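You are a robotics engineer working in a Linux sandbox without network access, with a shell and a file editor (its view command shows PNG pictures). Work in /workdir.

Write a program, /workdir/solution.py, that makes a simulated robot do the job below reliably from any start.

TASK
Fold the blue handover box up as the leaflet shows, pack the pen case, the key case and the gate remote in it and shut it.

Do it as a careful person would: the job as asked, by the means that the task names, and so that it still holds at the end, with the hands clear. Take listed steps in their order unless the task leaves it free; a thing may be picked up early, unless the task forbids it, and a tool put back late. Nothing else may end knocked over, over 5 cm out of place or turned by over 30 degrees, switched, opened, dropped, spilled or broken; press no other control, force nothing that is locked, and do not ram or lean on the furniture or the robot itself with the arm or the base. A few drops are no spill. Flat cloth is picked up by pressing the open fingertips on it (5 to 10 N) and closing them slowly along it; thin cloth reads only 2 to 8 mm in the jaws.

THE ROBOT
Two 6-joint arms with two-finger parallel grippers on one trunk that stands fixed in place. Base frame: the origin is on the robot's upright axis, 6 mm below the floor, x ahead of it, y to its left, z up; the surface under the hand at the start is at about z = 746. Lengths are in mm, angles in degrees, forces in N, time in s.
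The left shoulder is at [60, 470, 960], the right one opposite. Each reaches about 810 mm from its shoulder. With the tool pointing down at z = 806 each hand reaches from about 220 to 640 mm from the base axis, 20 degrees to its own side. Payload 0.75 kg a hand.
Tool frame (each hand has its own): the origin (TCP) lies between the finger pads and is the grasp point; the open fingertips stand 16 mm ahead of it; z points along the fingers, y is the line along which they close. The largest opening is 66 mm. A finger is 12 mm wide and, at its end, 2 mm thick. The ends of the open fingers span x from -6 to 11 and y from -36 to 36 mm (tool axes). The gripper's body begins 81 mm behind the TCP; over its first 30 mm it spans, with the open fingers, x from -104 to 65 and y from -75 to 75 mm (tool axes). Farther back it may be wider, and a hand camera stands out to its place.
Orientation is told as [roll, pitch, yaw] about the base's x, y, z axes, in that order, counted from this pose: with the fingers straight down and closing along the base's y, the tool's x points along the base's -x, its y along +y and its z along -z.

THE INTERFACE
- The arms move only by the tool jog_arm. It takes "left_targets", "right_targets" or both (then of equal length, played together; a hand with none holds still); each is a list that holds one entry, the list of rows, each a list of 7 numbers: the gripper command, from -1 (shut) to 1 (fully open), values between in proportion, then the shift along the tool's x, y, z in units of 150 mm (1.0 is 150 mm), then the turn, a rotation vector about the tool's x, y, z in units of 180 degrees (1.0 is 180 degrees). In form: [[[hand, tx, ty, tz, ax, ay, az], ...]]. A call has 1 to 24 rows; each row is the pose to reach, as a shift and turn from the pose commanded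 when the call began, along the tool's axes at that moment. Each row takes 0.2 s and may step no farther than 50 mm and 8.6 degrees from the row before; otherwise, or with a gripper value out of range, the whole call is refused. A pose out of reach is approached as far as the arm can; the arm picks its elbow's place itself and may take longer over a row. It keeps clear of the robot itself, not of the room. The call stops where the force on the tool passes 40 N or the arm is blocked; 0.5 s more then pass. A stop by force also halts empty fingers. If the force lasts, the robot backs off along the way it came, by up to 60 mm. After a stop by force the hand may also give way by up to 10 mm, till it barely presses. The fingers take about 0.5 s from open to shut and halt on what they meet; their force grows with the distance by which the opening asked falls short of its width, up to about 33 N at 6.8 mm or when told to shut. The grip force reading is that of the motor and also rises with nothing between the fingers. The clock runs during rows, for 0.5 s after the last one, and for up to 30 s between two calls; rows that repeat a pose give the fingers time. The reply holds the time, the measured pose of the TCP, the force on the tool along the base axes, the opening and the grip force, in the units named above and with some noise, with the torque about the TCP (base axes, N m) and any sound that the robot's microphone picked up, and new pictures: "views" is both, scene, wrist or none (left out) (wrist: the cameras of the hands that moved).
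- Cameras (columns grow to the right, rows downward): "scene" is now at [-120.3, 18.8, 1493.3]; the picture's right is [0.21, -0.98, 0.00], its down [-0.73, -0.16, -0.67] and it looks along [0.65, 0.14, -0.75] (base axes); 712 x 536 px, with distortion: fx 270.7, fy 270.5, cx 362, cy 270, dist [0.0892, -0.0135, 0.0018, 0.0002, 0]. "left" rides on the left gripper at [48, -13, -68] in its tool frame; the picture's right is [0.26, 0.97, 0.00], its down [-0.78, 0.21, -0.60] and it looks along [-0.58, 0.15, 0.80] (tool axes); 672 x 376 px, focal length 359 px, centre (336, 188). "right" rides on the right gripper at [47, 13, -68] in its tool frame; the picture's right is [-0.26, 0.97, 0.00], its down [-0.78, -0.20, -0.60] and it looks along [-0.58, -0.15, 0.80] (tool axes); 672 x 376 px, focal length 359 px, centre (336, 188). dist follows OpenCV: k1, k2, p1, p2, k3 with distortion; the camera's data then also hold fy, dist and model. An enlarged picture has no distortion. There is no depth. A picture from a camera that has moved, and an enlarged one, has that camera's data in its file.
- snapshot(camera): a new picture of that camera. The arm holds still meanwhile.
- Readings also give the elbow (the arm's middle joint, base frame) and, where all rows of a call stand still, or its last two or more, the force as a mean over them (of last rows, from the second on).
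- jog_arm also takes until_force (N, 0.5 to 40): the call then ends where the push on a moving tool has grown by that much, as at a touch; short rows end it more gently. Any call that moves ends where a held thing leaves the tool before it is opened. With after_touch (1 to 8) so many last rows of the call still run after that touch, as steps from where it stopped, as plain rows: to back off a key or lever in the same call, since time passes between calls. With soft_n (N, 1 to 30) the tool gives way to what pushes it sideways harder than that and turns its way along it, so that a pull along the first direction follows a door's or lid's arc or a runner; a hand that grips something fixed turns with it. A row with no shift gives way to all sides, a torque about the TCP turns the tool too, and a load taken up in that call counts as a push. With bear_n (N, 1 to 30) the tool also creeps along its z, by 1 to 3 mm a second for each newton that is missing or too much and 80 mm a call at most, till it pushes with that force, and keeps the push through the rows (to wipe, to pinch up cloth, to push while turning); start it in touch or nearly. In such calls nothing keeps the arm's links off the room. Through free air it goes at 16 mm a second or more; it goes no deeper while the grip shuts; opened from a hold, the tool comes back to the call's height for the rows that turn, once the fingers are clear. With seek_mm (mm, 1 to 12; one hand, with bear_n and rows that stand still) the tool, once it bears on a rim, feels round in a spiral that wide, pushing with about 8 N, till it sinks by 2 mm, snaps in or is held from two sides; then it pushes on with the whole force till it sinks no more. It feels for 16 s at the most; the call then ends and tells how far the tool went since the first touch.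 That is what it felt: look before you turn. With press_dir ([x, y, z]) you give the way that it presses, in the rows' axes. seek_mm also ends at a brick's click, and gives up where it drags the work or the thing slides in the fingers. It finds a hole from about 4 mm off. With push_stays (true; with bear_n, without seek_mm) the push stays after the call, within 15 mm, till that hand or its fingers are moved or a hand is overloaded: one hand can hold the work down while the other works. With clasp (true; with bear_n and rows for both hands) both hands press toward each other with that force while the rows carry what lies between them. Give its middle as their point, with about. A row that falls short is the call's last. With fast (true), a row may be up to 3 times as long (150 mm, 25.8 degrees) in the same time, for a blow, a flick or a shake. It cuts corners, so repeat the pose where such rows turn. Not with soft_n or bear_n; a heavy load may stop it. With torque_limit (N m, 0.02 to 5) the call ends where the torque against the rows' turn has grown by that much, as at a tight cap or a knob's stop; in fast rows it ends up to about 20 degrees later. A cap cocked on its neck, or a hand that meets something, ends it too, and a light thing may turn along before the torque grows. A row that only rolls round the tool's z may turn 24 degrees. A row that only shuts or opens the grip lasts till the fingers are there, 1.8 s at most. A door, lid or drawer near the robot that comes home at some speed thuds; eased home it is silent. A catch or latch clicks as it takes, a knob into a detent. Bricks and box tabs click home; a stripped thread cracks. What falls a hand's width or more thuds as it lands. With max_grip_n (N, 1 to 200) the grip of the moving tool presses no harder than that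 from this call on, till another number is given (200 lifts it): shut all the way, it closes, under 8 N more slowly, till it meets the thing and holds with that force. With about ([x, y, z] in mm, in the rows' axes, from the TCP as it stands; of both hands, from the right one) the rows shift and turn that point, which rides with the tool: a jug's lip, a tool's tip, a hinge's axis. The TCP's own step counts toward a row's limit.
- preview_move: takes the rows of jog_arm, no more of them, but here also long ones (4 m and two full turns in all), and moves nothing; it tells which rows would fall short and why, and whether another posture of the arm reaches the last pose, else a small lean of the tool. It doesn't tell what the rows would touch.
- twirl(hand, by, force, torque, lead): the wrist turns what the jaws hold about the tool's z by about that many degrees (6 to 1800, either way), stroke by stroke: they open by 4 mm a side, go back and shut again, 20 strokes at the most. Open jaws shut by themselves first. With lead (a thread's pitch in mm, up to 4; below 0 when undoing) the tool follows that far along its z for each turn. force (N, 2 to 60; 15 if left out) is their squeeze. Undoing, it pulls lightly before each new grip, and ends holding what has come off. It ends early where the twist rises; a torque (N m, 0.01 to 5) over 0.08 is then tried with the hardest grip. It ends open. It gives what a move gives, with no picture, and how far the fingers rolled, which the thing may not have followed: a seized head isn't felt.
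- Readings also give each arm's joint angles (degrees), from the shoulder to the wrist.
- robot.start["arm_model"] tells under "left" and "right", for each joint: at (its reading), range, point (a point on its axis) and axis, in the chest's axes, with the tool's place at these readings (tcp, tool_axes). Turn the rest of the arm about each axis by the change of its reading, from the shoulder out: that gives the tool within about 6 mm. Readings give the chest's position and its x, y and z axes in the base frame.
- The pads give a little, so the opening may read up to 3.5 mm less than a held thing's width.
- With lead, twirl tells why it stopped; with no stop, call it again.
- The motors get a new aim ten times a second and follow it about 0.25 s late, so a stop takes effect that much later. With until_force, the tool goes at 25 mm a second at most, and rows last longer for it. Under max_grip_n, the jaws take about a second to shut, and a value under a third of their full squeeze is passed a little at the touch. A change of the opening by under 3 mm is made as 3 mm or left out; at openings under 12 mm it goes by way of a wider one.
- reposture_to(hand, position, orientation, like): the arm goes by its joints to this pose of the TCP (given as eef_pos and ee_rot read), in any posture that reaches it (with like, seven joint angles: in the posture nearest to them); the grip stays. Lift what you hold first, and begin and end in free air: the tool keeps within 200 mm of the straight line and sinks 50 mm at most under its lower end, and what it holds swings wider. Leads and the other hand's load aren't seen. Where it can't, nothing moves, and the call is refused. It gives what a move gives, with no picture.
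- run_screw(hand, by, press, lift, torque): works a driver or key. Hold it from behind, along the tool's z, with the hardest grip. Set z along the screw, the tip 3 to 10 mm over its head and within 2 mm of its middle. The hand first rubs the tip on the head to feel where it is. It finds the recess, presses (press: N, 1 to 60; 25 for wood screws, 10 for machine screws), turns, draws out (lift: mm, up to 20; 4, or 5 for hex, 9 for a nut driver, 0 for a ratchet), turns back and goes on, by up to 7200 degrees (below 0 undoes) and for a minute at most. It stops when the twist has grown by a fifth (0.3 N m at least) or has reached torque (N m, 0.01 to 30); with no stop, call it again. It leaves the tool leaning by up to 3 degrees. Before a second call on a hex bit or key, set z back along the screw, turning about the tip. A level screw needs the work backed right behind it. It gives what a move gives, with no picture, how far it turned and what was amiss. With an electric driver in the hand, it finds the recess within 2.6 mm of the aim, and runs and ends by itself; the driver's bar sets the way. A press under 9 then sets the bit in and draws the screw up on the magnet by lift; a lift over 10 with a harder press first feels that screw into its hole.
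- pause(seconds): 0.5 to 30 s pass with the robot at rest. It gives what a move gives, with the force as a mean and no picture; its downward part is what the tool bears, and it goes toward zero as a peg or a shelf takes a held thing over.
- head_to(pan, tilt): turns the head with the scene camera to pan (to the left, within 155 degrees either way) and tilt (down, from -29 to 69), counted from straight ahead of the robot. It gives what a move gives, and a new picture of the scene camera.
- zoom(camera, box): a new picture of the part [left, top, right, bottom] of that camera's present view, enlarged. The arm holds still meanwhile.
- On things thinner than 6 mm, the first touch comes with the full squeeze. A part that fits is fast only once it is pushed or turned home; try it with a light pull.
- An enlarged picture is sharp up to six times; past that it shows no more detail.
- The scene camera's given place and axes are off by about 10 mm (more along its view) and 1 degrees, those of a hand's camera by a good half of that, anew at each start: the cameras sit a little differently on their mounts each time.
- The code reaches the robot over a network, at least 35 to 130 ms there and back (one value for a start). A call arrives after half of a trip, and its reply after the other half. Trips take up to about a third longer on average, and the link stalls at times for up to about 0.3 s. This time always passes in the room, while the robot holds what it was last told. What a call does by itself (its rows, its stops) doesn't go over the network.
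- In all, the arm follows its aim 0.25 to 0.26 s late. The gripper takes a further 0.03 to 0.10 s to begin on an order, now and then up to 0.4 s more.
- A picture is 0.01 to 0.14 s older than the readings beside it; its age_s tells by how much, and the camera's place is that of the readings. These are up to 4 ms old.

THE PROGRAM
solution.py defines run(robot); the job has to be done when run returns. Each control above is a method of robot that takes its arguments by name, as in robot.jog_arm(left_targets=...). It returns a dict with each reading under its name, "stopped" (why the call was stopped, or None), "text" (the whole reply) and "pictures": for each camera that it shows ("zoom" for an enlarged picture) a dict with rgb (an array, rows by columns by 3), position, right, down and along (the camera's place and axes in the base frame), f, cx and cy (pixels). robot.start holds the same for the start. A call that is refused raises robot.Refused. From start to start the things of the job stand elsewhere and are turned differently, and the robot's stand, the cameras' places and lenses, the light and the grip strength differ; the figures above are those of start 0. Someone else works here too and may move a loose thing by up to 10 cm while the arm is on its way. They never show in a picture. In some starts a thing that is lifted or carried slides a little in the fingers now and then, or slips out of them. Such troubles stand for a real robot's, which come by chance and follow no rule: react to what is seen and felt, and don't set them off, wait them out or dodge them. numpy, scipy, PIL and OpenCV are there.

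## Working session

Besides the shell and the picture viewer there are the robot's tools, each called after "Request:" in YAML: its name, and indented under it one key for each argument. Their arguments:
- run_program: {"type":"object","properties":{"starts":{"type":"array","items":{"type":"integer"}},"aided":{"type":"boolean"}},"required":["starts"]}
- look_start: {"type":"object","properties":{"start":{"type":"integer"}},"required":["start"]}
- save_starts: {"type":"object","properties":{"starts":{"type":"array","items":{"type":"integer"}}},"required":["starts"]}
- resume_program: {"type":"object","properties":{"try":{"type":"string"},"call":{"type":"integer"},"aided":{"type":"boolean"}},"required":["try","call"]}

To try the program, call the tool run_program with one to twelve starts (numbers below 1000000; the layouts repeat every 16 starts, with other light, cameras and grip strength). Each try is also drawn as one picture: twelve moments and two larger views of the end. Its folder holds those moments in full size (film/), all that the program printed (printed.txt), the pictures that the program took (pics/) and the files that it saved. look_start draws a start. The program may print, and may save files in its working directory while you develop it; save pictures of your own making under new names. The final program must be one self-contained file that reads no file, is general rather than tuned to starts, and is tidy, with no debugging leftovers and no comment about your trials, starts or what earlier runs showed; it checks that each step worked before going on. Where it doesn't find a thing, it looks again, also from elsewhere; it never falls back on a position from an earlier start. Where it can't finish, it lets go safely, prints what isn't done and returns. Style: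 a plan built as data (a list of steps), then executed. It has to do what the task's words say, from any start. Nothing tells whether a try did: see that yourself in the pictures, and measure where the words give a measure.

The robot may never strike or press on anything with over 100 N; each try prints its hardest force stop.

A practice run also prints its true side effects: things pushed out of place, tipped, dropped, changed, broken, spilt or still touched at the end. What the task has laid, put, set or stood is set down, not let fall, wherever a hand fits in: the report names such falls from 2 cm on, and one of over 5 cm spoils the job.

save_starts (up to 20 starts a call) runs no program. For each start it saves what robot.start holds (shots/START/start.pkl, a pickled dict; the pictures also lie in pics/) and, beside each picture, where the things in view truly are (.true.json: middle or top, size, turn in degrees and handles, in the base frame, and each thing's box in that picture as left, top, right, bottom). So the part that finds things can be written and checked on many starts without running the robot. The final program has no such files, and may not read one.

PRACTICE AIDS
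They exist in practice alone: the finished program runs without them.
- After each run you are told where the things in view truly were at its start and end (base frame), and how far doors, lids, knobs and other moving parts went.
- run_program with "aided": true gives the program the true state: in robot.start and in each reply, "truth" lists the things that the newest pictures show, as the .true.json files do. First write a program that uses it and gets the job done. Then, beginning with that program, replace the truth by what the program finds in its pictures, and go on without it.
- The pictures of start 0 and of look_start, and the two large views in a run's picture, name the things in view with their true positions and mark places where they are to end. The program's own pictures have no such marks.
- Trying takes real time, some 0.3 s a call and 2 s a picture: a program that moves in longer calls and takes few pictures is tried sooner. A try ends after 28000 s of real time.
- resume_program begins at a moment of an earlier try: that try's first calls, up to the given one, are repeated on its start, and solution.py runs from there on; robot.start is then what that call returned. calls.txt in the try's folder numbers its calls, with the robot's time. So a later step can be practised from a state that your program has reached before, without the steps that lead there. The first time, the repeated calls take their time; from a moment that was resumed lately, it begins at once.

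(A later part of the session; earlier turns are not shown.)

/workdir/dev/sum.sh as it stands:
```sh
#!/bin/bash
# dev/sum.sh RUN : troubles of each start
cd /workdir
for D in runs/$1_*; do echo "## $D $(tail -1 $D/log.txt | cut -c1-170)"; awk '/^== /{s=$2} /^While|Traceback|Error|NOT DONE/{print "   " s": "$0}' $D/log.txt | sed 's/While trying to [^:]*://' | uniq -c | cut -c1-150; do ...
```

Request:
run_program:
  starts: [57,59,61,62,63,64,65,69,71,72,74,76]
  aided: true

```text
start 57: the program ran to its end; ended at 1837 s after 802 calls; force stops 0; side effects: none; picture: runs/107_start57/film.png
truly, at the start (base frame, mm): blue handover box middle [368.0, 189.0, 741.0], turned 13.0 degrees; pen case middle [431.0, -178.0, 754.0], turned -95.0 degrees; blue handover box inside top [368.0, 190.0, 742.0], turned 13.0 degrees; key case middle [306.0, -138.0, 754.0], turned -92.0 degrees; gate remote middle [365.0, -191.0, 753.0], turned -104.0 degrees; blue handover box left side middle [252.0, 161.0, 741.0], turned to 0.0 degrees (shut 90.0, open 0.0); blue handover box front wall middle [392.0, 87.0, 741.0], turned to -0.0 degrees (shut 90.0, open 0.0); blue handover box left front ear middle [276.0, 59.0, 741.0], turned to -0.0 degrees (shut 90.0, open 0.0); blue handover box wall top middle [399.0, 59.0, 741.0], turned to -0.0 degrees (shut 90.0, open 0.0); handover goods tray middle [367.0, -171.0, 744.0], turned -97.0 degrees; blue handover box left back ear middle [228.0, 262.0, 741.0], turned to 0.0 degrees (shut 90.0, open 0.0); blue handover box back wall middle [344.0, 291.0, 741.0], turned to -0.0 degrees (shut 90.0, open 0.0); blue handover box inner wall middle [405.0, 31.0, 741.0], turned to -0.0 degrees (shut 90.0, open 0.0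); blue handover box right side middle [484.0, 216.0, 741.0], turned to 0.0 degrees (shut 90.0, open 0.0); blue handover box right front ear middle [509.0, 114.0, 741.0], turned to -0.0 degrees (shut 90.0, open 0.0); blue handover box right back ear middle [460.0, 318.0, 741.0], turned to 0.0 degrees (shut 90.0, open 0.0)
truly, at the end (base frame, mm): blue handover box middle [437.0, 63.0, 741.0], turned 14.0 degrees; pen case middle [437.0, 95.0, 752.0], turned -168.0 degrees; blue handover box inside top [436.0, 65.0, 742.0], turned 14.0 degrees; key case middle [406.0, 31.0, 752.0], turned -167.0 degrees; gate remote middle [484.0, 48.0, 751.0], turned -167.0 degrees
truly, parts that move: blue handover box left side turns from 90 (shut) to 0 (open) degrees: 0 at the start, 0 to 143.8 on the way, 89.7 at the end; blue handover box front wall turns from 90 (shut) to 0 (open) degrees: -0 at the start, -0 to 90.4 on the way, 89.4 at the end; blue handover box left front ear turns from 90 (shut) to 0 (open) degrees: -0 at the start, -17.1 to 146.1 on the way, 89.6 at the end; blue handover box wall top turns from 90 (shut) to 0 (open) degrees: -0 at the start, -0 to 96.4 on the way, 90.9 at the end; blue handover box left back ear turns from 90 (shut) to 0 (open) degrees: 0 at the start, -17.4 to 143 on the way, 89.5 at the end; blue handover box back wall turns from 90 (shut) to 0 (open) degrees: -0 at the start, -0.4 to 90.5 on the way, 87.7 at the end; blue handover box inner wall turns from 90 (shut) to 0 (open) degrees: -0 at the start, -0 to 103.8 on the way, 88.3 at the end; blue handover box right side turns from 90 (shut) to 0 (open) degrees: 0 at the start, 0 to 144.4 on the way, 89.7 at the end

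start 59: the program ran to its end; ended at 1036 s after 453 calls; force stops 0; side effects: none; picture: runs/107_start59/film.png
truly, at the start (base frame, mm): blue handover box middle [479.0, 88.0, 737.0], turned 5.0 degrees; pen case middle [532.0, -244.0, 751.0], turned -76.0 degrees; blue handover box inside top [479.0, 89.0, 739.0], turned 5.0 degrees; key case middle [402.0, -246.0, 751.0], turned -73.0 degrees; gate remote middle [474.0, -277.0, 750.0], turned -85.0 degrees; handover goods tray middle [469.0, -257.0, 741.0], turned -78.0 degrees; blue handover box left side middle [360.0, 77.0, 737.0], turned to 0.0 degrees (shut 90.0, open 0.0); blue handover box left back ear middle [351.0, 181.0, 737.0], turned to 0.0 degrees (shut 90.0, open 0.0); blue handover box left front ear middle [369.0, -27.0, 737.0], turned to -0.0 degrees (shut 90.0, open 0.0); blue handover box back wall middle [470.0, 192.0, 737.0], turned to -0.0 degrees (shut 90.0, open 0.0); blue handover box left lid wing middle [352.0, 285.0, 737.0], turned to 0.0 degrees (shut 90.0, open 0.0); blue handover box inner wall middle [493.0, -74.0, 737.0], turned to -0.0 degrees (shut 90.0, open 0.0); blue handover box front wall middle [488.0, -17.0, 737.0], turned to -0.0 degrees (shut 90.0, open 0.0); blue handover box wall top middle [491.0, -45.0, 737.0], turned to -0.0 degrees (shut 90.0, open 0.0); blue handover box lid middle [461.0, 291.0, 737.0], turned to 0.0 degrees (shut 90.0, open 0.0); blue handover box right side middle [598.0, 98.0, 737.0], turned to 0.0 degrees (shut 90.0, open 0.0)
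truly, at the end (base frame, mm): blue handover box middle [353.0, 101.0, 737.0], turned -1.0 degrees; pen case middle [532.0, -244.0, 751.0], turned -76.0 degrees; blue handover box inside top [353.0, 102.0, 739.0], turned -1.0 degrees; key case middle [402.0, -246.0, 751.0], turned -73.0 degrees; gate remote middle [474.0, -277.0, 750.0], turned -85.0 degrees; blue handover box lid flap middle [359.0, 400.0, 737.0], turned to 0.0 degrees (shut 90.0, open 0.0); blue handover box lid middle [357.0, 305.0, 737.0], turned to 0.0 degrees (shut 90.0, open 0.0); blue handover box left lid wing middle [248.0, 310.0, 737.0], turned to 0.1 degrees (shut 90.0, open 0.0); blue handover box right lid wing middle [466.0, 306.0, 737.0], turned to 0.1 degrees (shut 90.0, open 0.0); blue handover box left back ear middle [286.0, 180.0, 766.0], turned to 85.9 degrees (shut 90.0, open 0.0); blue handover box back wall middle [355.0, 205.0, 737.0], turned to 0.0 degrees (shut 90.0, open 0.0)
truly, parts that move: blue handover box left side turns from 90 (shut) to 0 (open) degrees: 0 at the start, 0 to 143.8 on the way, 83.4 at the end; blue handover box left back ear turns from 90 (shut) to 0 (open) degrees: 0 at the start, -17.3 to 145.5 on the way, 85.9 at the end; blue handover box left front ear turns from 90 (shut) to 0 (open) degrees: -0 at the start, -17 to 144.2 on the way, 85.3 at the end; blue handover box back wall turns from 90 (shut) to 0 (open) degrees: -0 at the start, -0.5 to 0.2 on the way, 0 at the end; blue handover box left lid wing turns from 90 (shut) to 0 (open) degrees: 0 at the start, 0 to 0.1 on the way, 0.1 at the end; blue handover box inner wall turns from 90 (shut) to 0 (open) degrees: -0 at the start, -0 to -0 on the way, 0 at the end; blue handover box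 front wall turns from 90 (shut) to 0 (open) degrees: -0 at the start, -0 to 0.5 on the way, -0 at the end; blue handover box wall top turns from 90 (shut) to 0 (open) degrees: -0 at the start, -0 to 0.1 on the way, 0 at the end

start 61: the program ran to its end; ended at 2163 s after 1042 calls; force stops 2, the hardest at 42 N; side effects: none; picture: runs/107_start61/film.png
truly, at the start (base frame, mm): blue handover box middle [440.0, 241.0, 738.0], turned -12.0 degrees; pen case middle [384.0, -126.0, 752.0], turned 79.0 degrees; blue handover box inside top [440.0, 243.0, 740.0], turned -12.0 degrees; key case middle [503.0, -179.0, 752.0], turned 82.0 degrees; gate remote middle [450.0, -121.0, 751.0], turned 70.0 degrees; blue handover box left front ear middle [302.0, 162.0, 738.0], turned to -0.0 degrees (shut 90.0, open 0.0); blue handover box wall top middle [413.0, 110.0, 738.0], turned to -0.0 degrees (shut 90.0, open 0.0); blue handover box front wall middle [419.0, 139.0, 738.0], turned to -0.0 degrees (shut 90.0, open 0.0); blue handover box inner wall middle [407.0, 82.0, 738.0], turned to -0.0 degrees (shut 90.0, open 0.0); blue handover box left side middle [323.0, 265.0, 738.0], turned to -0.0 degrees (shut 90.0, open 0.0); blue handover box right front ear middle [536.0, 114.0, 738.0], turned to -0.0 degrees (shut 90.0, open 0.0); blue handover box left back ear middle [344.0, 367.0, 738.0], turned to 0.0 degrees (shut 90.0, open 0.0); blue handover box right side middle [557.0, 217.0, 738.0], turned to 0.0 degrees (shut 90.0, open 0.0); blue handover box back wall middle [461.0, 344.0, 738.0], turned to -0.0 degrees (shut 90.0, open 0.0); handover goods tray middle [446.0, -140.0, 742.0], turned 77.0 degrees; blue handover box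 right back ear middle [578.0, 319.0, 738.0], turned to 0.0 degrees (shut 90.0, open 0.0)
truly, at the end (base frame, mm): blue handover box middle [451.0, 68.0, 738.0], turned -11.0 degrees; pen case middle [466.0, 99.0, 750.0], turned -12.0 degrees; key case middle [407.0, 54.0, 750.0], turned 168.0 degrees
truly, parts that move: blue handover box left front ear turns from 90 (shut) to 0 (open) degrees: -0 at the start, -18.7 to 136.8 on the way, 89.6 at the end; blue handover box wall top turns from 90 (shut) to 0 (open) degrees: -0 at the start, -0 to 96.5 on the way, 85.2 at the end; blue handover box front wall turns from 90 (shut) to 0 (open) degrees: -0 at the start, -0.1 to 90.6 on the way, 89.5 at the end; blue handover box inner wall turns from 90 (shut) to 0 (open) degrees: -0 at the start, -0 to 109.9 on the way, 94 at the end; blue handover box left side turns from 90 (shut) to 0 (open) degrees: -0 at the start, -0 to 144.5 on the way, 90.6 at the end; blue handover box right front ear turns from 90 (shut) to 0 (open) degrees: -0 at the start, -20.2 to 141.5 on the way, 89.6 at the end; blue handover box left back ear turns from 90 (shut) to 0 (open) degrees: 0 at the start, -19 to 145.7 on the way, 89.5 at the end; blue handover box right side turns from 90 (shut) to 0 (open) degrees: 0 at the start, 0 to 145 on the way, 89.6 at the end

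start 62: the program ran to its end; ended at 1901 s after 813 calls; force stops 0; side effects: none; picture: runs/107_start62/film.png
truly, at the start (base frame, mm): blue handover box middle [413.0, 20.0, 745.0], turned -37.0 degrees; pen case middle [399.0, -366.0, 759.0], turned -100.0 degrees; blue handover box inside top [414.0, 22.0, 747.0], turned -37.0 degrees; key case middle [278.0, -316.0, 759.0], turned -97.0 degrees; gate remote middle [332.0, -373.0, 758.0], turned -109.0 degrees; handover goods tray middle [336.0, -353.0, 749.0], turned -102.0 degrees; blue handover box left front ear middle [255.0, 8.0, 745.0], turned to -0.0 degrees (shut 90.0, open 0.0); blue handover box left side middle [317.0, 92.0, 745.0], turned to 0.0 degrees (shut 90.0, open 0.0); blue handover box front wall middle [350.0, -63.0, 745.0], turned to -0.0 degrees (shut 90.0, open 0.0); blue handover box wall top middle [333.0, -87.0, 745.0], turned to -0.0 degrees (shut 90.0, open 0.0); blue handover box inner wall middle [316.0, -109.0, 745.0], turned to 0.0 degrees (shut 90.0, open 0.0); blue handover box left back ear middle [380.0, 176.0, 745.0], turned to 0.0 degrees (shut 90.0, open 0.0); blue handover box back wall middle [476.0, 104.0, 745.0], turned to -0.0 degrees (shut 90.0, open 0.0); blue handover box right front ear middle [446.0, -135.0, 745.0], turned to -0.0 degrees (shut 90.0, open 0.0); blue handover box right side middle [509.0, -51.0, 745.0], turned to 0.0 degrees (shut 90.0, open 0.0); blue handover box right back ear middle [571.0, 32.0, 745.0], turned to 0.0 degrees (shut 90.0, open 0.0)
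truly, at the end (base frame, mm): blue handover box middle [456.0, 33.0, 745.0], turned 18.0 degrees; blue handover box inside top [455.0, 35.0, 747.0], turned 18.0 degrees; key case middle [424.0, -2.0, 757.0], turned 15.0 degrees; handover goods tray middle [336.0, -353.0, 749.0], turned -102.0 degrees
truly, parts that move: blue handover box left front ear turns from 90 (shut) to 0 (open) degrees: -0 at the start, -29.6 to 143.7 on the way, 89.6 at the end; blue handover box left side turns from 90 (shut) to 0 (open) degrees: 0 at the start, 0 to 145.5 on the way, 89.7 at the end; blue handover box front wall turns from 90 (shut) to 0 (open) degrees: -0 at the start, -0 to 90.5 on the way, 89.5 at the end; blue handover box wall top turns from 90 (shut) to 0 (open) degrees: -0 at the start, -0 to 96.1 on the way, 92.6 at the end; blue handover box inner wall turns from 90 (shut) to 0 (open) degrees: 0 at the start, 0 to 105.3 on the way, 86.6 at the end; blue handover box left back ear turns from 90 (shut) to 0 (open) degrees: 0 at the start, -21.6 to 146.5 on the way, 89.5 at the end; blue handover box back wall turns from 90 (shut) to 0 (open) degrees: -0 at the start, -1.9 to 90.5 on the way, 87.7 at the end; blue handover box right front ear turns from 90 (shut) to 0 (open) degrees: -0 at the start, -26.5 to 141.1 on the way, 89.6 at the end

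start 63: the program ran to its end; ended at 164 s after 95 calls; force stops 0; side effects: keybox goods was pushed out of place; picture: runs/107_start63/film.png
truly, at the start (base frame, mm): blue handover box middle [354.0, 232.0, 738.0], turned -18.0 degrees; pen case middle [461.0, -88.0, 751.0], turned -63.0 degrees; blue handover box inside top [355.0, 233.0, 739.0], turned -18.0 degrees; key case middle [335.0, -120.0, 751.0], turned -60.0 degrees; gate remote middle [412.0, -133.0, 750.0], turned -72.0 degrees; blue handover box right side middle [468.0, 195.0, 738.0], turned to 0.0 degrees (shut 90.0, open 0.0); blue handover box back wall middle [386.0, 331.0, 738.0], turned to -0.0 degrees (shut 90.0, open 0.0); blue handover box right back ear middle [500.0, 294.0, 738.0], turned to 0.0 degrees (shut 90.0, open 0.0); blue handover box front wall middle [322.0, 132.0, 738.0], turned to -0.0 degrees (shut 90.0, open 0.0); blue handover box right front ear middle [436.0, 95.0, 738.0], turned to -0.0 degrees (shut 90.0, open 0.0); handover goods tray middle [403.0, -115.0, 741.0], turned -65.0 degrees; blue handover box wall top middle [314.0, 104.0, 738.0], turned to -0.0 degrees (shut 90.0, open 0.0); blue handover box left side middle [240.0, 268.0, 738.0], turned to 0.0 degrees (shut 90.0, open 0.0); blue handover box lid middle [417.0, 426.0, 738.0], turned to 0.0 degrees (shut 90.0, open 0.0); blue handover box inner wall middle [305.0, 77.0, 738.0], turned to -0.0 degrees (shut 90.0, open 0.0); blue handover box left back ear middle [272.0, 367.0, 738.0], turned to 0.0 degrees (shut 90.0, open 0.0)
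truly, at the end (base frame, mm): blue handover box middle [376.0, 4.0, 738.0], turned -29.0 degrees; pen case middle [484.0, -250.0, 751.0], turned -67.0 degrees; blue handover box inside top [377.0, 6.0, 739.0], turned -29.0 degrees; key case middle [356.0, -269.0, 751.0], turned -66.0 degrees; gate remote middle [431.0, -290.0, 750.0], turned -77.0 degrees; handover goods tray middle [425.0, -275.0, 741.0], turned -70.0 degrees
truly, parts that move: blue handover box right side turns from 90 (shut) to 0 (open) degrees: 0 at the start, 0 to 0 on the way, 0 at the end; blue handover box back wall turns from 90 (shut) to 0 (open) degrees: -0 at the start, -0 to -0 on the way, -0 at the end; blue handover box right back ear turns from 90 (shut) to 0 (open) degrees: 0 at the start, 0 to 0.1 on the way, 0.1 at the end; blue handover box front wall turns from 90 (shut) to 0 (open) degrees: -0 at the start, -0 to -0 on the way, 0 at the end; blue handover box right front ear turns from 90 (shut) to 0 (open) degrees: -0 at the start, -0 to 0.4 on the way, 0.4 at the end; blue handover box wall top turns from 90 (shut) to 0 (open) degrees: -0 at the start, -0 to 0.1 on the way, 0.1 at the end; blue handover box left side turns from 90 (shut) to 0 (open) degrees: 0 at the start, 0 to 0.1 on the way, 0.1 at the end; blue handover box lid turns from 90 (shut) to 0 (open) degrees: 0 at the start, 0 to 0 on the way, 0 at the end

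start 64: the program ran to its end; ended at 1604 s after 708 calls; force stops 0; side effects: none; picture: runs/107_start64/film.png
truly, at the start (base frame, mm): blue handover box middle [463.0, 194.0, 732.0], turned -6.0 degrees; pen case middle [538.0, -149.0, 746.0], turned -81.0 degrees; blue handover box inside top [464.0, 196.0, 734.0], turned -6.0 degrees; key case middle [408.0, -139.0, 746.0], turned -78.0 degrees; gate remote middle [477.0, -176.0, 745.0], turned -90.0 degrees; handover goods tray middle [475.0, -156.0, 736.0], turned -83.0 degrees; blue handover box left front ear middle [333.0, 103.0, 732.0], turned to -0.0 degrees (shut 90.0, open 0.0); blue handover box left side middle [344.0, 207.0, 732.0], turned to 0.0 degrees (shut 90.0, open 0.0); blue handover box front wall middle [452.0, 90.0, 732.0], turned to -0.0 degrees (shut 90.0, open 0.0); blue handover box wall top middle [449.0, 61.0, 732.0], turned to -0.0 degrees (shut 90.0, open 0.0); blue handover box left back ear middle [356.0, 311.0, 732.0], turned to 0.0 degrees (shut 90.0, open 0.0); blue handover box inner wall middle [446.0, 33.0, 732.0], turned to -0.0 degrees (shut 90.0, open 0.0); blue handover box back wall middle [475.0, 298.0, 732.0], turned to -0.0 degrees (shut 90.0, open 0.0); blue handover box right front ear middle [571.0, 77.0, 732.0], turned to -0.0 degrees (shut 90.0, open 0.0); blue handover box right side middle [582.0, 181.0, 732.0], turned to 0.0 degrees (shut 90.0, open 0.0); blue handover box left lid wing middle [377.0, 412.0, 732.0], turned to 0.0 degrees (shut 90.0, open 0.0)
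truly, at the end (base frame, mm): blue handover box middle [420.0, 33.0, 732.0], turned 11.0 degrees; pen case middle [417.0, 64.0, 744.0], turned -171.0 degrees; blue handover box inside top [420.0, 35.0, 734.0], turned 11.0 degrees; key case middle [387.0, 4.0, 744.0], turned -169.0 degrees
truly, parts that move: blue handover box left front ear turns from 90 (shut) to 0 (open) degrees: -0 at the start, -19.5 to 136.1 on the way, 89.6 at the end; blue handover box left side turns from 90 (shut) to 0 (open) degrees: 0 at the start, 0 to 144.8 on the way, 89.7 at the end; blue handover box front wall turns from 90 (shut) to 0 (open) degrees: -0 at the start, -0 to 90.4 on the way, 89.4 at the end; blue handover box wall top turns from 90 (shut) to 0 (open) degrees: -0 at the start, -0 to 97 on the way, 91.6 at the end; blue handover box left back ear turns from 90 (shut) to 0 (open) degrees: 0 at the start, -19.8 to 143.1 on the way, 89.5 at the end; blue handover box inner wall turns from 90 (shut) to 0 (open) degrees: -0 at the start, -0 to 105.5 on the way, 87.6 at the end; blue handover box back wall turns from 90 (shut) to 0 (open) degrees: -0 at the start, -0.1 to 90.5 on the way, 87.7 at the end; blue handover box right front ear turns from 90 (shut) to 0 (open) degrees: -0 at the start, -18.7 to 143.5 on the way, 89.6 at the end

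start 65: the program ran to its end; ended at 1731 s after 738 calls; force stops 0; side effects: none; picture: runs/107_start65/film.png
truly, at the start (base frame, mm): blue handover box middle [324.0, 180.0, 743.0], turned 18.0 degrees; pen case middle [460.0, -154.0, 756.0], turned -85.0 degrees; blue handover box inside top [323.0, 181.0, 744.0], turned 18.0 degrees; key case middle [331.0, -135.0, 756.0], turned -82.0 degrees; gate remote middle [397.0, -177.0, 755.0], turned -94.0 degrees; handover goods tray middle [396.0, -157.0, 746.0], turned -87.0 degrees; blue handover box front wall middle [355.0, 80.0, 743.0], turned to -0.0 degrees (shut 90.0, open 0.0); blue handover box wall top middle [364.0, 52.0, 743.0], turned to -0.0 degrees (shut 90.0, open 0.0); blue handover box inner wall middle [373.0, 25.0, 743.0], turned to -0.0 degrees (shut 90.0, open 0.0); blue handover box left side middle [210.0, 144.0, 743.0], turned to 0.0 degrees (shut 90.0, open 0.0); blue handover box left front ear middle [242.0, 44.0, 743.0], turned to -0.0 degrees (shut 90.0, open 0.0); blue handover box right side middle [438.0, 216.0, 743.0], turned to 0.0 degrees (shut 90.0, open 0.0); blue handover box right front ear middle [469.0, 116.0, 743.0], turned to -0.0 degrees (shut 90.0, open 0.0); blue handover box back wall middle [292.0, 280.0, 743.0], turned to -0.0 degrees (shut 90.0, open 0.0); blue handover box right back ear middle [406.0, 315.0, 743.0], turned to 0.0 degrees (shut 90.0, open 0.0); blue handover box lid middle [262.0, 374.0, 743.0], turned to 0.0 degrees (shut 90.0, open 0.0)
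truly, at the end (base frame, mm): blue handover box middle [389.0, 45.0, 743.0], turned 12.0 degrees; pen case middle [389.0, 74.0, 754.0], turned -168.0 degrees; blue handover box inside top [389.0, 47.0, 744.0], turned 12.0 degrees; key case middle [361.0, 13.0, 754.0], turned -168.0 degrees; gate remote middle [438.0, 30.0, 753.0], turned -168.0 degrees
truly, parts that move: blue handover box front wall turns from 90 (shut) to 0 (open) degrees: -0 at the start, -0 to 90.4 on the way, 89.4 at the end; blue handover box wall top turns from 90 (shut) to 0 (open) degrees: -0 at the start, -0 to 89.8 on the way, 86.4 at the end; blue handover box inner wall turns from 90 (shut) to 0 (open) degrees: -0 at the start, -0 to 106.3 on the way, 92.8 at the end; blue handover box left side turns from 90 (shut) to 0 (open) degrees: 0 at the start, 0 to 144.8 on the way, 89.7 at the end; blue handover box left front ear turns from 90 (shut) to 0 (open) degrees: -0 at the start, -19.5 to 144.6 on the way, 89.6 at the end; blue handover box right side turns from 90 (shut) to 0 (open) degrees: 0 at the start, 0 to 145.2 on the way, 89.7 at the end; blue handover box right front ear turns from 90 (shut) to 0 (open) degrees: -0 at the start, -20.5 to 140.3 on the way, 89.6 at the end; blue handover box back wall turns from 90 (shut) to 0 (open) degrees: -0 at the start, -2.4 to 90.5 on the way, 87.8 at the end

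start 69: the program ran to its end; ended at 1963 s after 841 calls; force stops 0; side effects: none; picture: runs/107_start69/film.png
truly, at the start (base frame, mm): blue handover box middle [397.0, 264.0, 739.0], turned 8.0 degrees; pen case middle [407.0, -95.0, 753.0], turned -84.0 degrees; blue handover box inside top [397.0, 266.0, 741.0], turned 8.0 degrees; key case middle [278.0, -79.0, 753.0], turned -81.0 degrees; gate remote middle [345.0, -119.0, 752.0], turned -93.0 degrees; handover goods tray middle [343.0, -99.0, 743.0], turned -86.0 degrees; blue handover box left side middle [278.0, 248.0, 739.0], turned to 0.0 degrees (shut 90.0, open 0.0); blue handover box left front ear middle [293.0, 144.0, 739.0], turned to -0.0 degrees (shut 90.0, open 0.0); blue handover box inner wall middle [419.0, 104.0, 739.0], turned to -0.0 degrees (shut 90.0, open 0.0); blue handover box front wall middle [411.0, 161.0, 739.0], turned to -0.0 degrees (shut 90.0, open 0.0); blue handover box wall top middle [415.0, 132.0, 739.0], turned to -0.0 degrees (shut 90.0, open 0.0); blue handover box back wall middle [382.0, 368.0, 739.0], turned to -0.0 degrees (shut 90.0, open 0.0); blue handover box left back ear middle [264.0, 351.0, 739.0], turned to 0.0 degrees (shut 90.0, open 0.0); blue handover box right side middle [515.0, 281.0, 739.0], turned to 0.0 degrees (shut 90.0, open 0.0); blue handover box right front ear middle [530.0, 177.0, 739.0], turned to -0.0 degrees (shut 90.0, open 0.0); blue handover box right back ear middle [501.0, 384.0, 739.0], turned to 0.0 degrees (shut 90.0, open 0.0)
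truly, at the end (base frame, mm): blue handover box middle [379.0, 160.0, 739.0], turned 17.0 degrees; gate remote middle [426.0, 148.0, 750.0], turned -162.0 degrees; blue handover box back wall middle [355.0, 236.0, 765.0], turned to 87.7 degrees (shut 90.0, open 0.0); blue handover box left back ear middle [293.0, 213.0, 765.0], turned to 89.5 degrees (shut 90.0, open 0.0)
truly, parts that move: blue handover box left side turns from 90 (shut) to 0 (open) degrees: 0 at the start, 0 to 143.8 on the way, 89.7 at the end; blue handover box left front ear turns from 90 (shut) to 0 (open) degrees: -0 at the start, -17.1 to 136.7 on the way, 89.6 at the end; blue handover box inner wall turns from 90 (shut) to 0 (open) degrees: -0 at the start, -0 to 103.9 on the way, 88.7 at the end; blue handover box front wall turns from 90 (shut) to 0 (open) degrees: -0 at the start, -0.1 to 90.4 on the way, 89.4 at the end; blue handover box wall top turns from 90 (shut) to 0 (open) degrees: -0 at the start, -0 to 99.6 on the way, 90.5 at the end; blue handover box back wall turns from 90 (shut) to 0 (open) degrees: -0 at the start, -0.2 to 90.5 on the way, 87.7 at the end; blue handover box left back ear turns from 90 (shut) to 0 (open) degrees: 0 at the start, -17.4 to 142.2 on the way, 89.5 at the end; blue handover box right side turns from 90 (shut) to 0 (open) degrees: 0 at the start, 0 to 144.2 on the way, 89.7 at the end

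start 71: the program ran to its end; ended at 1789 s after 791 calls; force stops 1, the hardest at 40 N; side effects: none; picture: runs/107_start71/film.png
truly, at the start (base frame, mm): blue handover box middle [399.0, 16.0, 743.0], turned 0.0 degrees; pen case middle [455.0, -321.0, 756.0], turned -85.0 degrees; blue handover box inside top [399.0, 17.0, 744.0], turned 0.0 degrees; key case middle [326.0, -301.0, 756.0], turned -82.0 degrees; gate remote middle [392.0, -343.0, 755.0], turned -94.0 degrees; blue handover box left side middle [279.0, 15.0, 743.0], turned to 0.0 degrees (shut 90.0, open 0.0); blue handover box left front ear middle [280.0, -90.0, 743.0], turned to -0.0 degrees (shut 90.0, open 0.0); blue handover box front wall middle [400.0, -89.0, 743.0], turned to -0.0 degrees (shut 90.0, open 0.0); blue handover box wall top middle [400.0, -118.0, 743.0], turned to -0.0 degrees (shut 90.0, open 0.0); blue handover box left back ear middle [278.0, 119.0, 743.0], turned to 0.0 degrees (shut 90.0, open 0.0); blue handover box inner wall middle [400.0, -147.0, 743.0], turned to -0.0 degrees (shut 90.0, open 0.0); blue handover box back wall middle [398.0, 120.0, 743.0], turned to -0.0 degrees (shut 90.0, open 0.0); handover goods tray middle [391.0, -323.0, 746.0], turned -87.0 degrees; blue handover box right side middle [518.0, 17.0, 743.0], turned to 0.0 degrees (shut 90.0, open 0.0); blue handover box right front ear middle [519.0, -88.0, 743.0], turned to -0.0 degrees (shut 90.0, open 0.0); blue handover box left lid wing middle [288.0, 222.0, 743.0], turned to 0.0 degrees (shut 90.0, open 0.0)
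truly, at the end (base frame, mm): blue handover box middle [374.0, 73.0, 743.0], turned 16.0 degrees; pen case middle [368.0, 101.0, 754.0], turned -164.0 degrees; blue handover box inside top [374.0, 75.0, 744.0], turned 16.0 degrees; handover goods tray middle [391.0, -323.0, 746.0], turned -87.0 degrees
truly, parts that move: blue handover box left side turns from 90 (shut) to 0 (open) degrees: 0 at the start, 0 to 145.3 on the way, 89.7 at the end; blue handover box left front ear turns from 90 (shut) to 0 (open) degrees: -0 at the start, -20.7 to 135.6 on the way, 89.6 at the end; blue handover box front wall turns from 90 (shut) to 0 (open) degrees: -0 at the start, -0.1 to 90.4 on the way, 89.5 at the end; blue handover box wall top turns from 90 (shut) to 0 (open) degrees: -0 at the start, -0 to 97 on the way, 93.4 at the end; blue handover box left back ear turns from 90 (shut) to 0 (open) degrees: 0 at the start, -21 to 142.7 on the way, 89.5 at the end; blue handover box inner wall turns from 90 (shut) to 0 (open) degrees: -0 at the start, -0 to 100.2 on the way, 85.7 at the end; blue handover box back wall turns from 90 (shut) to 0 (open) degrees: -0 at the start, -2.4 to 90.5 on the way, 87.7 at the end; blue handover box right side turns from 90 (shut) to 0 (open) degrees: 0 at the start, 0 to 144.6 on the way, 89.7 at the end

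start 72: the program ran to its end; ended at 1739 s after 760 calls; force stops 0; side effects: none; picture: runs/107_start72/film.png
truly, at the start (base frame, mm): blue handover box middle [443.0, 265.0, 743.0], turned -169.0 degrees; pen case middle [592.0, -143.0, 757.0], turned -79.0 degrees; blue handover box inside top [443.0, 263.0, 745.0], turned -169.0 degrees; key case middle [461.0, -139.0, 757.0], turned -76.0 degrees; gate remote middle [532.0, -173.0, 756.0], turned -88.0 degrees; blue handover box right side middle [325.0, 242.0, 743.0], turned to 0.0 degrees (shut 90.0, open 0.0); blue handover box right back ear middle [345.0, 140.0, 743.0], turned to 0.0 degrees (shut 90.0, open 0.0); blue handover box back wall middle [463.0, 162.0, 743.0], turned to -0.0 degrees (shut 90.0, open 0.0); blue handover box right front ear middle [306.0, 345.0, 743.0], turned to -0.0 degrees (shut 90.0, open 0.0); blue handover box right lid wing middle [375.0, 40.0, 743.0], turned to 0.0 degrees (shut 90.0, open 0.0); blue handover box front wall middle [423.0, 367.0, 743.0], turned to -0.0 degrees (shut 90.0, open 0.0); blue handover box lid middle [481.0, 64.0, 743.0], turned to 0.0 degrees (shut 90.0, open 0.0); blue handover box wall top middle [418.0, 396.0, 743.0], turned to -0.0 degrees (shut 90.0, open 0.0); blue handover box left side middle [560.0, 287.0, 743.0], turned to 0.0 degrees (shut 90.0, open 0.0); blue handover box left back ear middle [580.0, 185.0, 743.0], turned to 0.0 degrees (shut 90.0, open 0.0); blue handover box inner wall middle [412.0, 424.0, 743.0], turned to -0.0 degrees (shut 90.0, open 0.0)
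truly, at the end (base frame, mm): blue handover box middle [389.0, 24.0, 743.0], turned 9.0 degrees; pen case middle [382.0, 51.0, 755.0], turned 9.0 degrees; blue handover box inside top [389.0, 26.0, 745.0], turned 9.0 degrees; key case middle [351.0, -8.0, 755.0], turned 10.0 degrees
truly, parts that move: blue handover box right side turns from 90 (shut) to 0 (open) degrees: 0 at the start, 0 to 144.3 on the way, 89.7 at the end; blue handover box right back ear turns from 90 (shut) to 0 (open) degrees: 0 at the start, -18.5 to 141.6 on the way, 89.5 at the end; blue handover box back wall turns from 90 (shut) to 0 (open) degrees: -0 at the start, -0.7 to 90.5 on the way, 87.7 at the end; blue handover box right front ear turns from 90 (shut) to 0 (open) degrees: -0 at the start, -18.2 to 137.6 on the way, 89.6 at the end; blue handover box right lid wing turns from 90 (shut) to 0 (open) degrees: 0 at the start, -0.2 to 165.2 on the way, 98.4 at the end; blue handover box front wall turns from 90 (shut) to 0 (open) degrees: -0 at the start, -0 to 90.5 on the way, 89.4 at the end; blue handover box lid turns from 90 (shut) to 0 (open) degrees: 0 at the start, -6.6 to 94.9 on the way, 94.9 at the end; blue handover box wall top turns from 90 (shut) to 0 (open) degrees: -0 at the start, -0 to 96.7 on the way, 90.9 at the end

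start 74: the program ran to its end; ended at 1687 s after 745 calls; force stops 1, the hardest at 40 N; side effects: none; picture: runs/107_start74/film.png
truly, at the start (base frame, mm): blue handover box middle [404.0, 202.0, 740.0], turned 51.0 degrees; pen case middle [583.0, -99.0, 753.0], turned -70.0 degrees; blue handover box inside top [403.0, 203.0, 741.0], turned 51.0 degrees; key case middle [454.0, -114.0, 753.0], turned -67.0 degrees; gate remote middle [528.0, -137.0, 752.0], turned -79.0 degrees; blue handover box left front ear middle [410.0, 43.0, 740.0], turned to -0.0 degrees (shut 90.0, open 0.0); handover goods tray middle [522.0, -118.0, 743.0], turned -72.0 degrees; blue handover box left back ear middle [248.0, 175.0, 740.0], turned to 0.0 degrees (shut 90.0, open 0.0); blue handover box left side middle [328.0, 109.0, 740.0], turned to 0.0 degrees (shut 90.0, open 0.0); blue handover box back wall middle [322.0, 268.0, 740.0], turned to -0.0 degrees (shut 90.0, open 0.0); blue handover box left lid wing middle [174.0, 248.0, 740.0], turned to 0.0 degrees (shut 90.0, open 0.0); blue handover box lid middle [245.0, 330.0, 740.0], turned to -0.0 degrees (shut 90.0, open 0.0); blue handover box front wall middle [485.0, 136.0, 740.0], turned to -0.0 degrees (shut 90.0, open 0.0); blue handover box right back ear middle [398.0, 360.0, 740.0], turned to 0.0 degrees (shut 90.0, open 0.0); blue handover box right side middle [479.0, 295.0, 740.0], turned to -0.0 degrees (shut 90.0, open 0.0); blue handover box wall top middle [508.0, 117.0, 740.0], turned to -0.0 degrees (shut 90.0, open 0.0)
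truly, at the end (base frame, mm): blue handover box middle [420.0, 43.0, 740.0], turned 18.0 degrees; pen case middle [413.0, 68.0, 751.0], turned -163.0 degrees; blue handover box inside top [419.0, 44.0, 741.0], turned 18.0 degrees; key case middle [390.0, 3.0, 751.0], turned -166.0 degrees; gate remote middle [471.0, 33.0, 750.0], turned -163.0 degrees
truly, parts that move: blue handover box left front ear turns from 90 (shut) to 0 (open) degrees: -0 at the start, -19.4 to 135.8 on the way, 89.6 at the end; blue handover box left back ear turns from 90 (shut) to 0 (open) degrees: 0 at the start, -19.7 to 145.3 on the way, 89.5 at the end; blue handover box left side turns from 90 (shut) to 0 (open) degrees: 0 at the start, 0 to 144.7 on the way, 89.7 at the end; blue handover box back wall turns from 90 (shut) to 0 (open) degrees: -0 at the start, -0.1 to 90.5 on the way, 87.7 at the end; blue handover box left lid wing turns from 90 (shut) to 0 (open) degrees: 0 at the start, -1.4 to 163.4 on the way, 97 at the end; blue handover box lid turns from 90 (shut) to 0 (open) degrees: -0 at the start, -2.3 to 94.9 on the way, 94.8 at the end; blue handover box front wall turns from 90 (shut) to 0 (open) degrees: -0 at the start, -0.2 to 90.4 on the way, 89.5 at the end; blue handover box right back ear turns from 90 (shut) to 0 (open) degrees: 0 at the start, -21 to 148.6 on the way, 89.5 at the end

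start 76: the program ran to its end; ended at 2000 s after 890 calls; force stops 0; side effects: none; picture: runs/107_start76/film.png
truly, at the start (base frame, mm): blue handover box middle [351.0, 93.0, 746.0], turned 25.0 degrees; pen case middle [484.0, -251.0, 760.0], turned 86.0 degrees; blue handover box inside top [350.0, 95.0, 748.0], turned 25.0 degrees; key case middle [609.0, -288.0, 760.0], turned 89.0 degrees; gate remote middle [550.0, -237.0, 759.0], turned 77.0 degrees; blue handover box left side middle [242.0, 44.0, 746.0], turned to -0.0 degrees (shut 90.0, open 0.0); blue handover box left front ear middle [286.0, -52.0, 746.0], turned to -0.0 degrees (shut 90.0, open 0.0); blue handover box front wall middle [395.0, -2.0, 746.0], turned to -0.0 degrees (shut 90.0, open 0.0); blue handover box left back ear middle [199.0, 138.0, 746.0], turned to 0.0 degrees (shut 90.0, open 0.0); blue handover box wall top middle [407.0, -28.0, 746.0], turned to -0.0 degrees (shut 90.0, open 0.0); blue handover box back wall middle [308.0, 189.0, 746.0], turned to -0.0 degrees (shut 90.0, open 0.0); blue handover box inner wall middle [418.0, -54.0, 746.0], turned to -0.0 degrees (shut 90.0, open 0.0); blue handover box right side middle [460.0, 143.0, 746.0], turned to -0.0 degrees (shut 90.0, open 0.0); blue handover box right front ear middle [503.0, 47.0, 746.0], turned to -0.0 degrees (shut 90.0, open 0.0); blue handover box right back ear middle [416.0, 238.0, 746.0], turned to 0.0 degrees (shut 90.0, open 0.0); blue handover box lid middle [266.0, 279.0, 746.0], turned to -0.0 degrees (shut 90.0, open 0.0)
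truly, at the end (base frame, mm): blue handover box middle [425.0, 35.0, 746.0], turned 22.0 degrees; pen case middle [416.0, 62.0, 758.0], turned 21.0 degrees; blue handover box inside top [424.0, 37.0, 748.0], turned 22.0 degrees; key case middle [397.0, -6.0, 758.0], turned 22.0 degrees; gate remote middle [475.0, 27.0, 757.0], turned 22.0 degrees
truly, parts that move: blue handover box left side turns from 90 (shut) to 0 (open) degrees: -0 at the start, -0 to 144.5 on the way, 89.7 at the end; blue handover box left front ear turns from 90 (shut) to 0 (open) degrees: -0 at the start, -18.8 to 145.4 on the way, 89.6 at the end; blue handover box front wall turns from 90 (shut) to 0 (open) degrees: -0 at the start, -0.1 to 90.1 on the way, 89.5 at the end; blue handover box left back ear turns from 90 (shut) to 0 (open) degrees: 0 at the start, -19.1 to 144.5 on the way, 89.5 at the end; blue handover box wall top turns from 90 (shut) to 0 (open) degrees: -0 at the start, -0 to 97.2 on the way, 94 at the end; blue handover box back wall turns from 90 (shut) to 0 (open) degrees: -0 at the start, -3.5 to 90.5 on the way, 87.7 at the end; blue handover box inner wall turns from 90 (shut) to 0 (open) degrees: -0 at the start, -0 to 109 on the way, 85.2 at the end; blue handover box right side turns from 90 (shut) to 0 (open) degrees: -0 at the start, -0 to 146.3 on the way, 89.7 at the end
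```

```bash
cd /workdir; bash dev/sum.sh 107; tr -s ' ' < runs/107_start63/log.txt | cut -c1-200 | head -50
```

```text
## runs/107_start57 ALL DONE box[437, 63, 741],14,t0 L~89.7 R~89.7 LF~89.6 RF~89.6 LB~89.5 RB~89.5 F~89.4 T~90.9 I~88.3 B~87.7 lid~94.8 flap~84.9 LW~97.0 RW~95.1
## runs/107_start59 NOT DONE
      6    14:  the left hand cannot get at the box
      1    14: NOT DONE
## runs/107_start61 ALL DONE box[451, 68, 738],-11,t0 L~90.6 R~89.6 LF~89.6 RF~89.6 LB~89.5 RB~89.5 F~89.5 T~85.2 I~94.0 B~88.8 lid~93.8 flap~86.1 LW~94.5 RW~94.4
      2    5:  the left arm was stopped
      1    6:  the box was moved
      1    26:  the key case is not in the hand
## runs/107_start62 ALL DONE box[456, 33, 745],18,t0 L~89.7 R~89.7 LF~89.6 RF~89.6 LB~89.5 RB~89.5 F~89.5 T~92.6 I~86.6 B~87.7 lid~94.9 flap~84.9 LW~92.9 RW~94.4
      1    6:  the box does not look as it should
## runs/107_start63 NOT DONE
      6    5:  the left hand cannot get at the box
      1    5: NOT DONE
## runs/107_start64 ALL DONE box[420, 33, 732],11,t0 L~89.7 R~89.7 LF~89.6 RF~89.6 LB~89.5 RB~89.5 F~89.4 T~91.6 I~87.6 B~87.7 lid~94.8 flap~84.9 LW~90.2 RW~95.1
## runs/107_start65 ALL DONE box[389, 45, 743],12,t0 L~89.7 R~89.7 LF~89.6 RF~89.6 LB~89.5 RB~89.5 F~89.4 T~86.4 I~92.8 B~87.8 lid~94.8 flap~85.0 LW~95.4 RW~94.9
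## runs/107_start69 ALL DONE box[379, 160, 739],17,t0 L~89.7 R~89.7 LF~89.6 RF~89.6 LB=89.5 RB=89.5 F~89.4 T~90.5 I~88.7 B=87.7 lid~94.8 flap~84.9 LW~98.3 RW~94.1
      1    16:  the right hand missed the card
## runs/107_start71 ALL DONE box[374, 73, 743],16,t0 L~89.7 R~89.7 LF~89.6 RF~89.6 LB~89.5 RB~89.5 F~89.5 T~93.4 I~85.7 B~87.7 lid~94.9 flap~84.9 LW~95.2 RW~93.5
      1    7:  the left arm was stopped
## runs/107_start72 ALL DONE box[389, 24, 743],9,t0 L~89.7 R~89.7 LF~89.6 RF~89.6 LB~89.5 RB~89.5 F~89.4 T~90.9 I~88.3 B~87.7 lid~94.9 flap~84.9 LW~94.7 RW~98.4
      1    15:  the right arm was stopped
      1    26:  the key case is not in the hand
## runs/107_start74 ALL DONE box[420, 43, 740],18,t0 L~89.7 R~89.7 LF~89.6 RF~89.6 LB~89.5 RB~89.5 F~89.5 T~92.6 I~86.6 B~87.7 lid~94.8 flap~84.9 LW~97.0 RW~95.9
      1    7:  the left arm was stopped
## runs/107_start76 ALL DONE box[425, 35, 746],22,t0 L~89.7 R~89.7 LF~89.6 RF~89.6 LB~89.5 RB~89.5 F~89.5 T~94.0 I~85.2 B~87.7 lid~94.8 flap~84.9 LW~95.3 RW~95.0
== 0 find the flat blank
 cpu 1 clock 14 box[354, 232, 738],-18,t0 
SAVED 0 at call 9
== 1 find the tray and the leaflet's stand
map 0.24 [415.2 250. ] 16 0.53 [ 412.2 -119. ] 117
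mat [422.9 252.2] 16
stand 106.18746966908164 15
 cpu 0 clock 14 box[354, 232, 738],-18,t0 
SAVED 1 at call 10
== 2 calibrate the left hand
[11 14s] look 508/517 [360. 230.] -17 
calib left 5 5 [ 0.6 0.1 -0.1 0.4 2.9 6.7] [12. -6.4 -6.2] [2. 2.3 2. 1.5 1.4]
 cpu 2 clock 40 box[354, 232, 738],-18,t0 
SAVED 2 at call 23
== 3 calibrate the right hand
[24 40s] look 503/509 [360. 230.] -17 
calib right 7 7 [-0.5 -0.2 0.3 3.2 2. 0.5] [19.1 -7.1 -3.3] [1.6 0.9 1.6 0.8 2.3 2.1 3.3]
 cpu 2 clock 81 box[354, 232, 738],-18,t0 
SAVED 3 at call 42
== 4 choose the side to begin with
[43 81s] look 488/494 [360. 230.] -17 
 cpu 0 clock 81 box[354, 232, 738],-18,t0 
SAVED 4 at call 43
== 5 raise the first side
[44 81s] look 488/494 [360. 230.] -17 R=-0.1
 plan 285.2 [375. 20.] -17 [0.0, 93.3]
 stroke left 0 1 0 0.0
[58 110s] look FAILED 60/318 [356. 32.] -24 
[61 119s] look 501/509 [372. 64.] -24 
While trying to raise the first side: the left hand cannot get at the box
[62 119s] trouble tip [-248.8 399.8 322.5] F [3.6 2.3 1.7] w 66.0 0.1 box[364, 66, 738],-24,t0 
[63 119s] look 509/513 [371. 64.] -24 R=0.0
 plan 380.3 [386. -11.] -24 [0.0, 114.7]
 stroke left 0 1 0 0.0
[79 146s] look 307/317 [384. 2.] -28 
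While trying to raise the first side: the left hand cannot get at the box
[80 146s] trouble tip [ 4.8 9.1 63.5] F [ 0.8 -1.6 -2.9] w 0.0 18.3 box[376, 4, 738],-29,t0 
[87 160s] look 520/531 [384. 2.] -28 R=0.2
While trying to raise the first side: the left hand cannot get at the box
[88 160s] trouble tip [-316.7 429.7 322.2] F [2.9 2.4 2.1] w 66.0 0.0 box[376, 4, 738],-29,t0 
[89 160s] look 520/531 [384. 2.] -28 R=0.2
While trying to raise the first side: the left hand cannot get at the box
[90 160s] trouble tip [-316.7 429.7 322.2] F [2.9 2.4 2.1] w 66.0 0.0 box[376, 4, 738],-29,t0 
[91 160s] look 519/531 [384. 2.] -28 R=0.2
While trying to raise the first side: the left hand cannot get at the box
[92 160s] trouble tip [-316.7 429.7 322.2] F [2.9 2.4 2.1] w 66.0 0.0 box[376, 4, 738],-29,t0 
[93 160s] look 519/531 [384. 2.] -28 R=0.2
While trying to raise the first side: the left hand cannot get at the box
[94 160s] trouble tip [-316.7 429.7 322.2] F [2.9 2.4 2.1] w 66.0 0.0 box[376, 4, 738],-29,t0 
 cpu 3 clock 160 box[376, 4, 738],-29,t0 
```

```bash
cd /workdir; for r in runs/*_start15 runs/*_start31 runs/107_*; do [ -f $r/log.txt ] && grep -q '^stand' $r/log.txt && echo "$r $(grep -E '^(map|mat|stand)' $r/log.txt | head -3 | tr -s ' ' | tr '\n' ';' | sed -E 's/([0-9]\.[0-9]{2})[0-9]+/\1/g')"; done; awk '/^== 13/,/xxxx/' runs/107_start59/log.txt | tr -s ' ' | cut -c1-200 | head -24; ls runs/107_start63/pics | sed -n 7,16p
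```

```text
runs/092_start15 map 0.25 [420.2 268.3] 16 0.59 [ 414.2 -100.7] 117;mat [427.9 270.5] 16;stand 188.57 5;
runs/096_start15 map 0.25 [420.1 268.3] 16 0.59 [ 414.1 -100.7] 117;mat [427.8 270.5] 16;stand 191.97 4;
runs/098_start31 map 0.24 [416. 241.2] 14 0.64 [ 398. -124.8] 114;mat [423.8 243.1] 14;stand 189.82 5;
runs/107_start57 map 0.33 [401.1 179.6] 0 0.43 [ 338.1 -174.4] 84;mat [413.1 179.6] 0;stand 190.10 -4;
runs/107_start59 map 0.18 [495.9 135.9] 8 0.56 [ 474.9 -236.1] 102;mat [499.9 136.4] 8;stand 89.93 2;
runs/107_start61 map 0.32 [548.8 286.2] -4 0.64 [ 446.8 -133.8] 78;mat [591.7 283.2] -4;stand 144.09 -8;
runs/107_start62 map 0.41 [503.2 -3.1] -14 0.45 [ 323.2 -345.1] 78;mat [507.1 -4.1] -14;stand 196.10 -4;
runs/107_start63 map 0.24 [415.2 250. ] 16 0.53 [ 412.2 -119. ] 117;mat [422.9 252.2] 16;stand 106.18 15;
runs/107_start64 map 0.35 [512.1 181.9] 2 0.52 [ 446.1 -172.1] 96;mat [512.1 181.9] 2;stand 187.88 5;
runs/107_start65 map 0.33 [378.3 220.8] 10 0.62 [ 390.3 -154.2] 93;mat [417.7 227.8] 10;stand 169.71 -1;
runs/107_start69 map 0.32 [430.3 247.2] -4 0.59 [ 355.3 -103.8] 93;mat [446.3 246.1] -4;stand 196.0 0;
runs/107_start71 map 0.35 [466.2 33.7] -2 0.57 [ 379.2 -329.3] 93;mat [466.2 33.7] -2;stand 198.09 4;
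runs/107_start72 map 0.24 [503.9 254. ] 8 0.5 [ 536.9 -169. ] 99;mat [503.9 254. ] 8;stand 175.38 2;
runs/107_start74 map 0.36 [499.1 247.5] 16 0.47 [ 529.1 -103.5] 108;mat [506.8 249.7] 16;stand 178.27 -1;
runs/107_start76 map 0.35 [424. 160.5] 16 0.59 [ 541. -247.5] 84;mat [465.3 172.4] 16;stand 156.28 -4;
== 13 set the right side upright again
[424 996s] look 607/709 [357. 124.] 0 R=74.0(73.6)
 stroke left 20.0 1 0 0.0
[431 1010s] clamp tip [ 92. -15.7 25.6] F [ 3.9 -3.3 -0.1] w 2.0 30.7 box[353, 101, 737],-1,t0 R=92.0
[435 1015s] look 583/699 [355. 122.] 0 R=86.8(86.5)
 cpu 1 clock 1015 box[353, 101, 737],-1,t0 R=86.5
SAVED 13 at call 435
== 14 raise the front wall
[436 1015s] look 616/698 [356. 122.] 0 F=-1.3(-0.0)
While trying to raise the front wall: the left hand cannot get at the box
[437 1015s] trouble tip [89. 4.1 81.2] F [ 5.7 -4.1 -3.7] w 44.4 0.0 box[353, 101, 737],-1,t0 
[443 1026s] look 651/733 [356. 122.] 0 F=-1.4
While trying to raise the front wall: the left hand cannot get at the box
[444 1026s] trouble tip [-52. 406.9 308.3] F [ 3.6 -0.6 0.7] w 65.6 0.1 box[353, 101, 737],-1,t0 
[445 1026s] look 654/733 [356. 122.] 0 F=-1.3
While trying to raise the front wall: the left hand cannot get at the box
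[446 1026s] trouble tip [-51.9 406.9 308.3] F [ 3.6 -0.6 0.7] w 65.6 0.1 box[353, 101, 737],-1,t0 
[447 1026s] look 651/733 [356. 122.] 0 F=-1.4
While trying to raise the front wall: the left hand cannot get at the box
[448 1026s] trouble tip [-52. 406.9 308.3] F [ 3.6 -0.6 0.7] w 65.6 0.1 box[353, 101, 737],-1,t0 
[449 1026s] look 654/733 [356. 122.] 0 F=-1.4
While trying to raise the front wall: the left hand cannot get at the box
[450 1026s] trouble tip [-51.9 406.9 308.3] F [ 3.6 -0.6 0.7] w 65.6 0.1 box[353, 101, 737],-1,t0 
[451 1026s] look 652/733 [356. 122.] 0 F=-1.3
009_scene.json
009_scene.png
010_scene.json
010_scene.png
011_zoom.json
011_zoom.png
012_zoom.json
012_zoom.png
013_zoom.json
013_zoom.png
```

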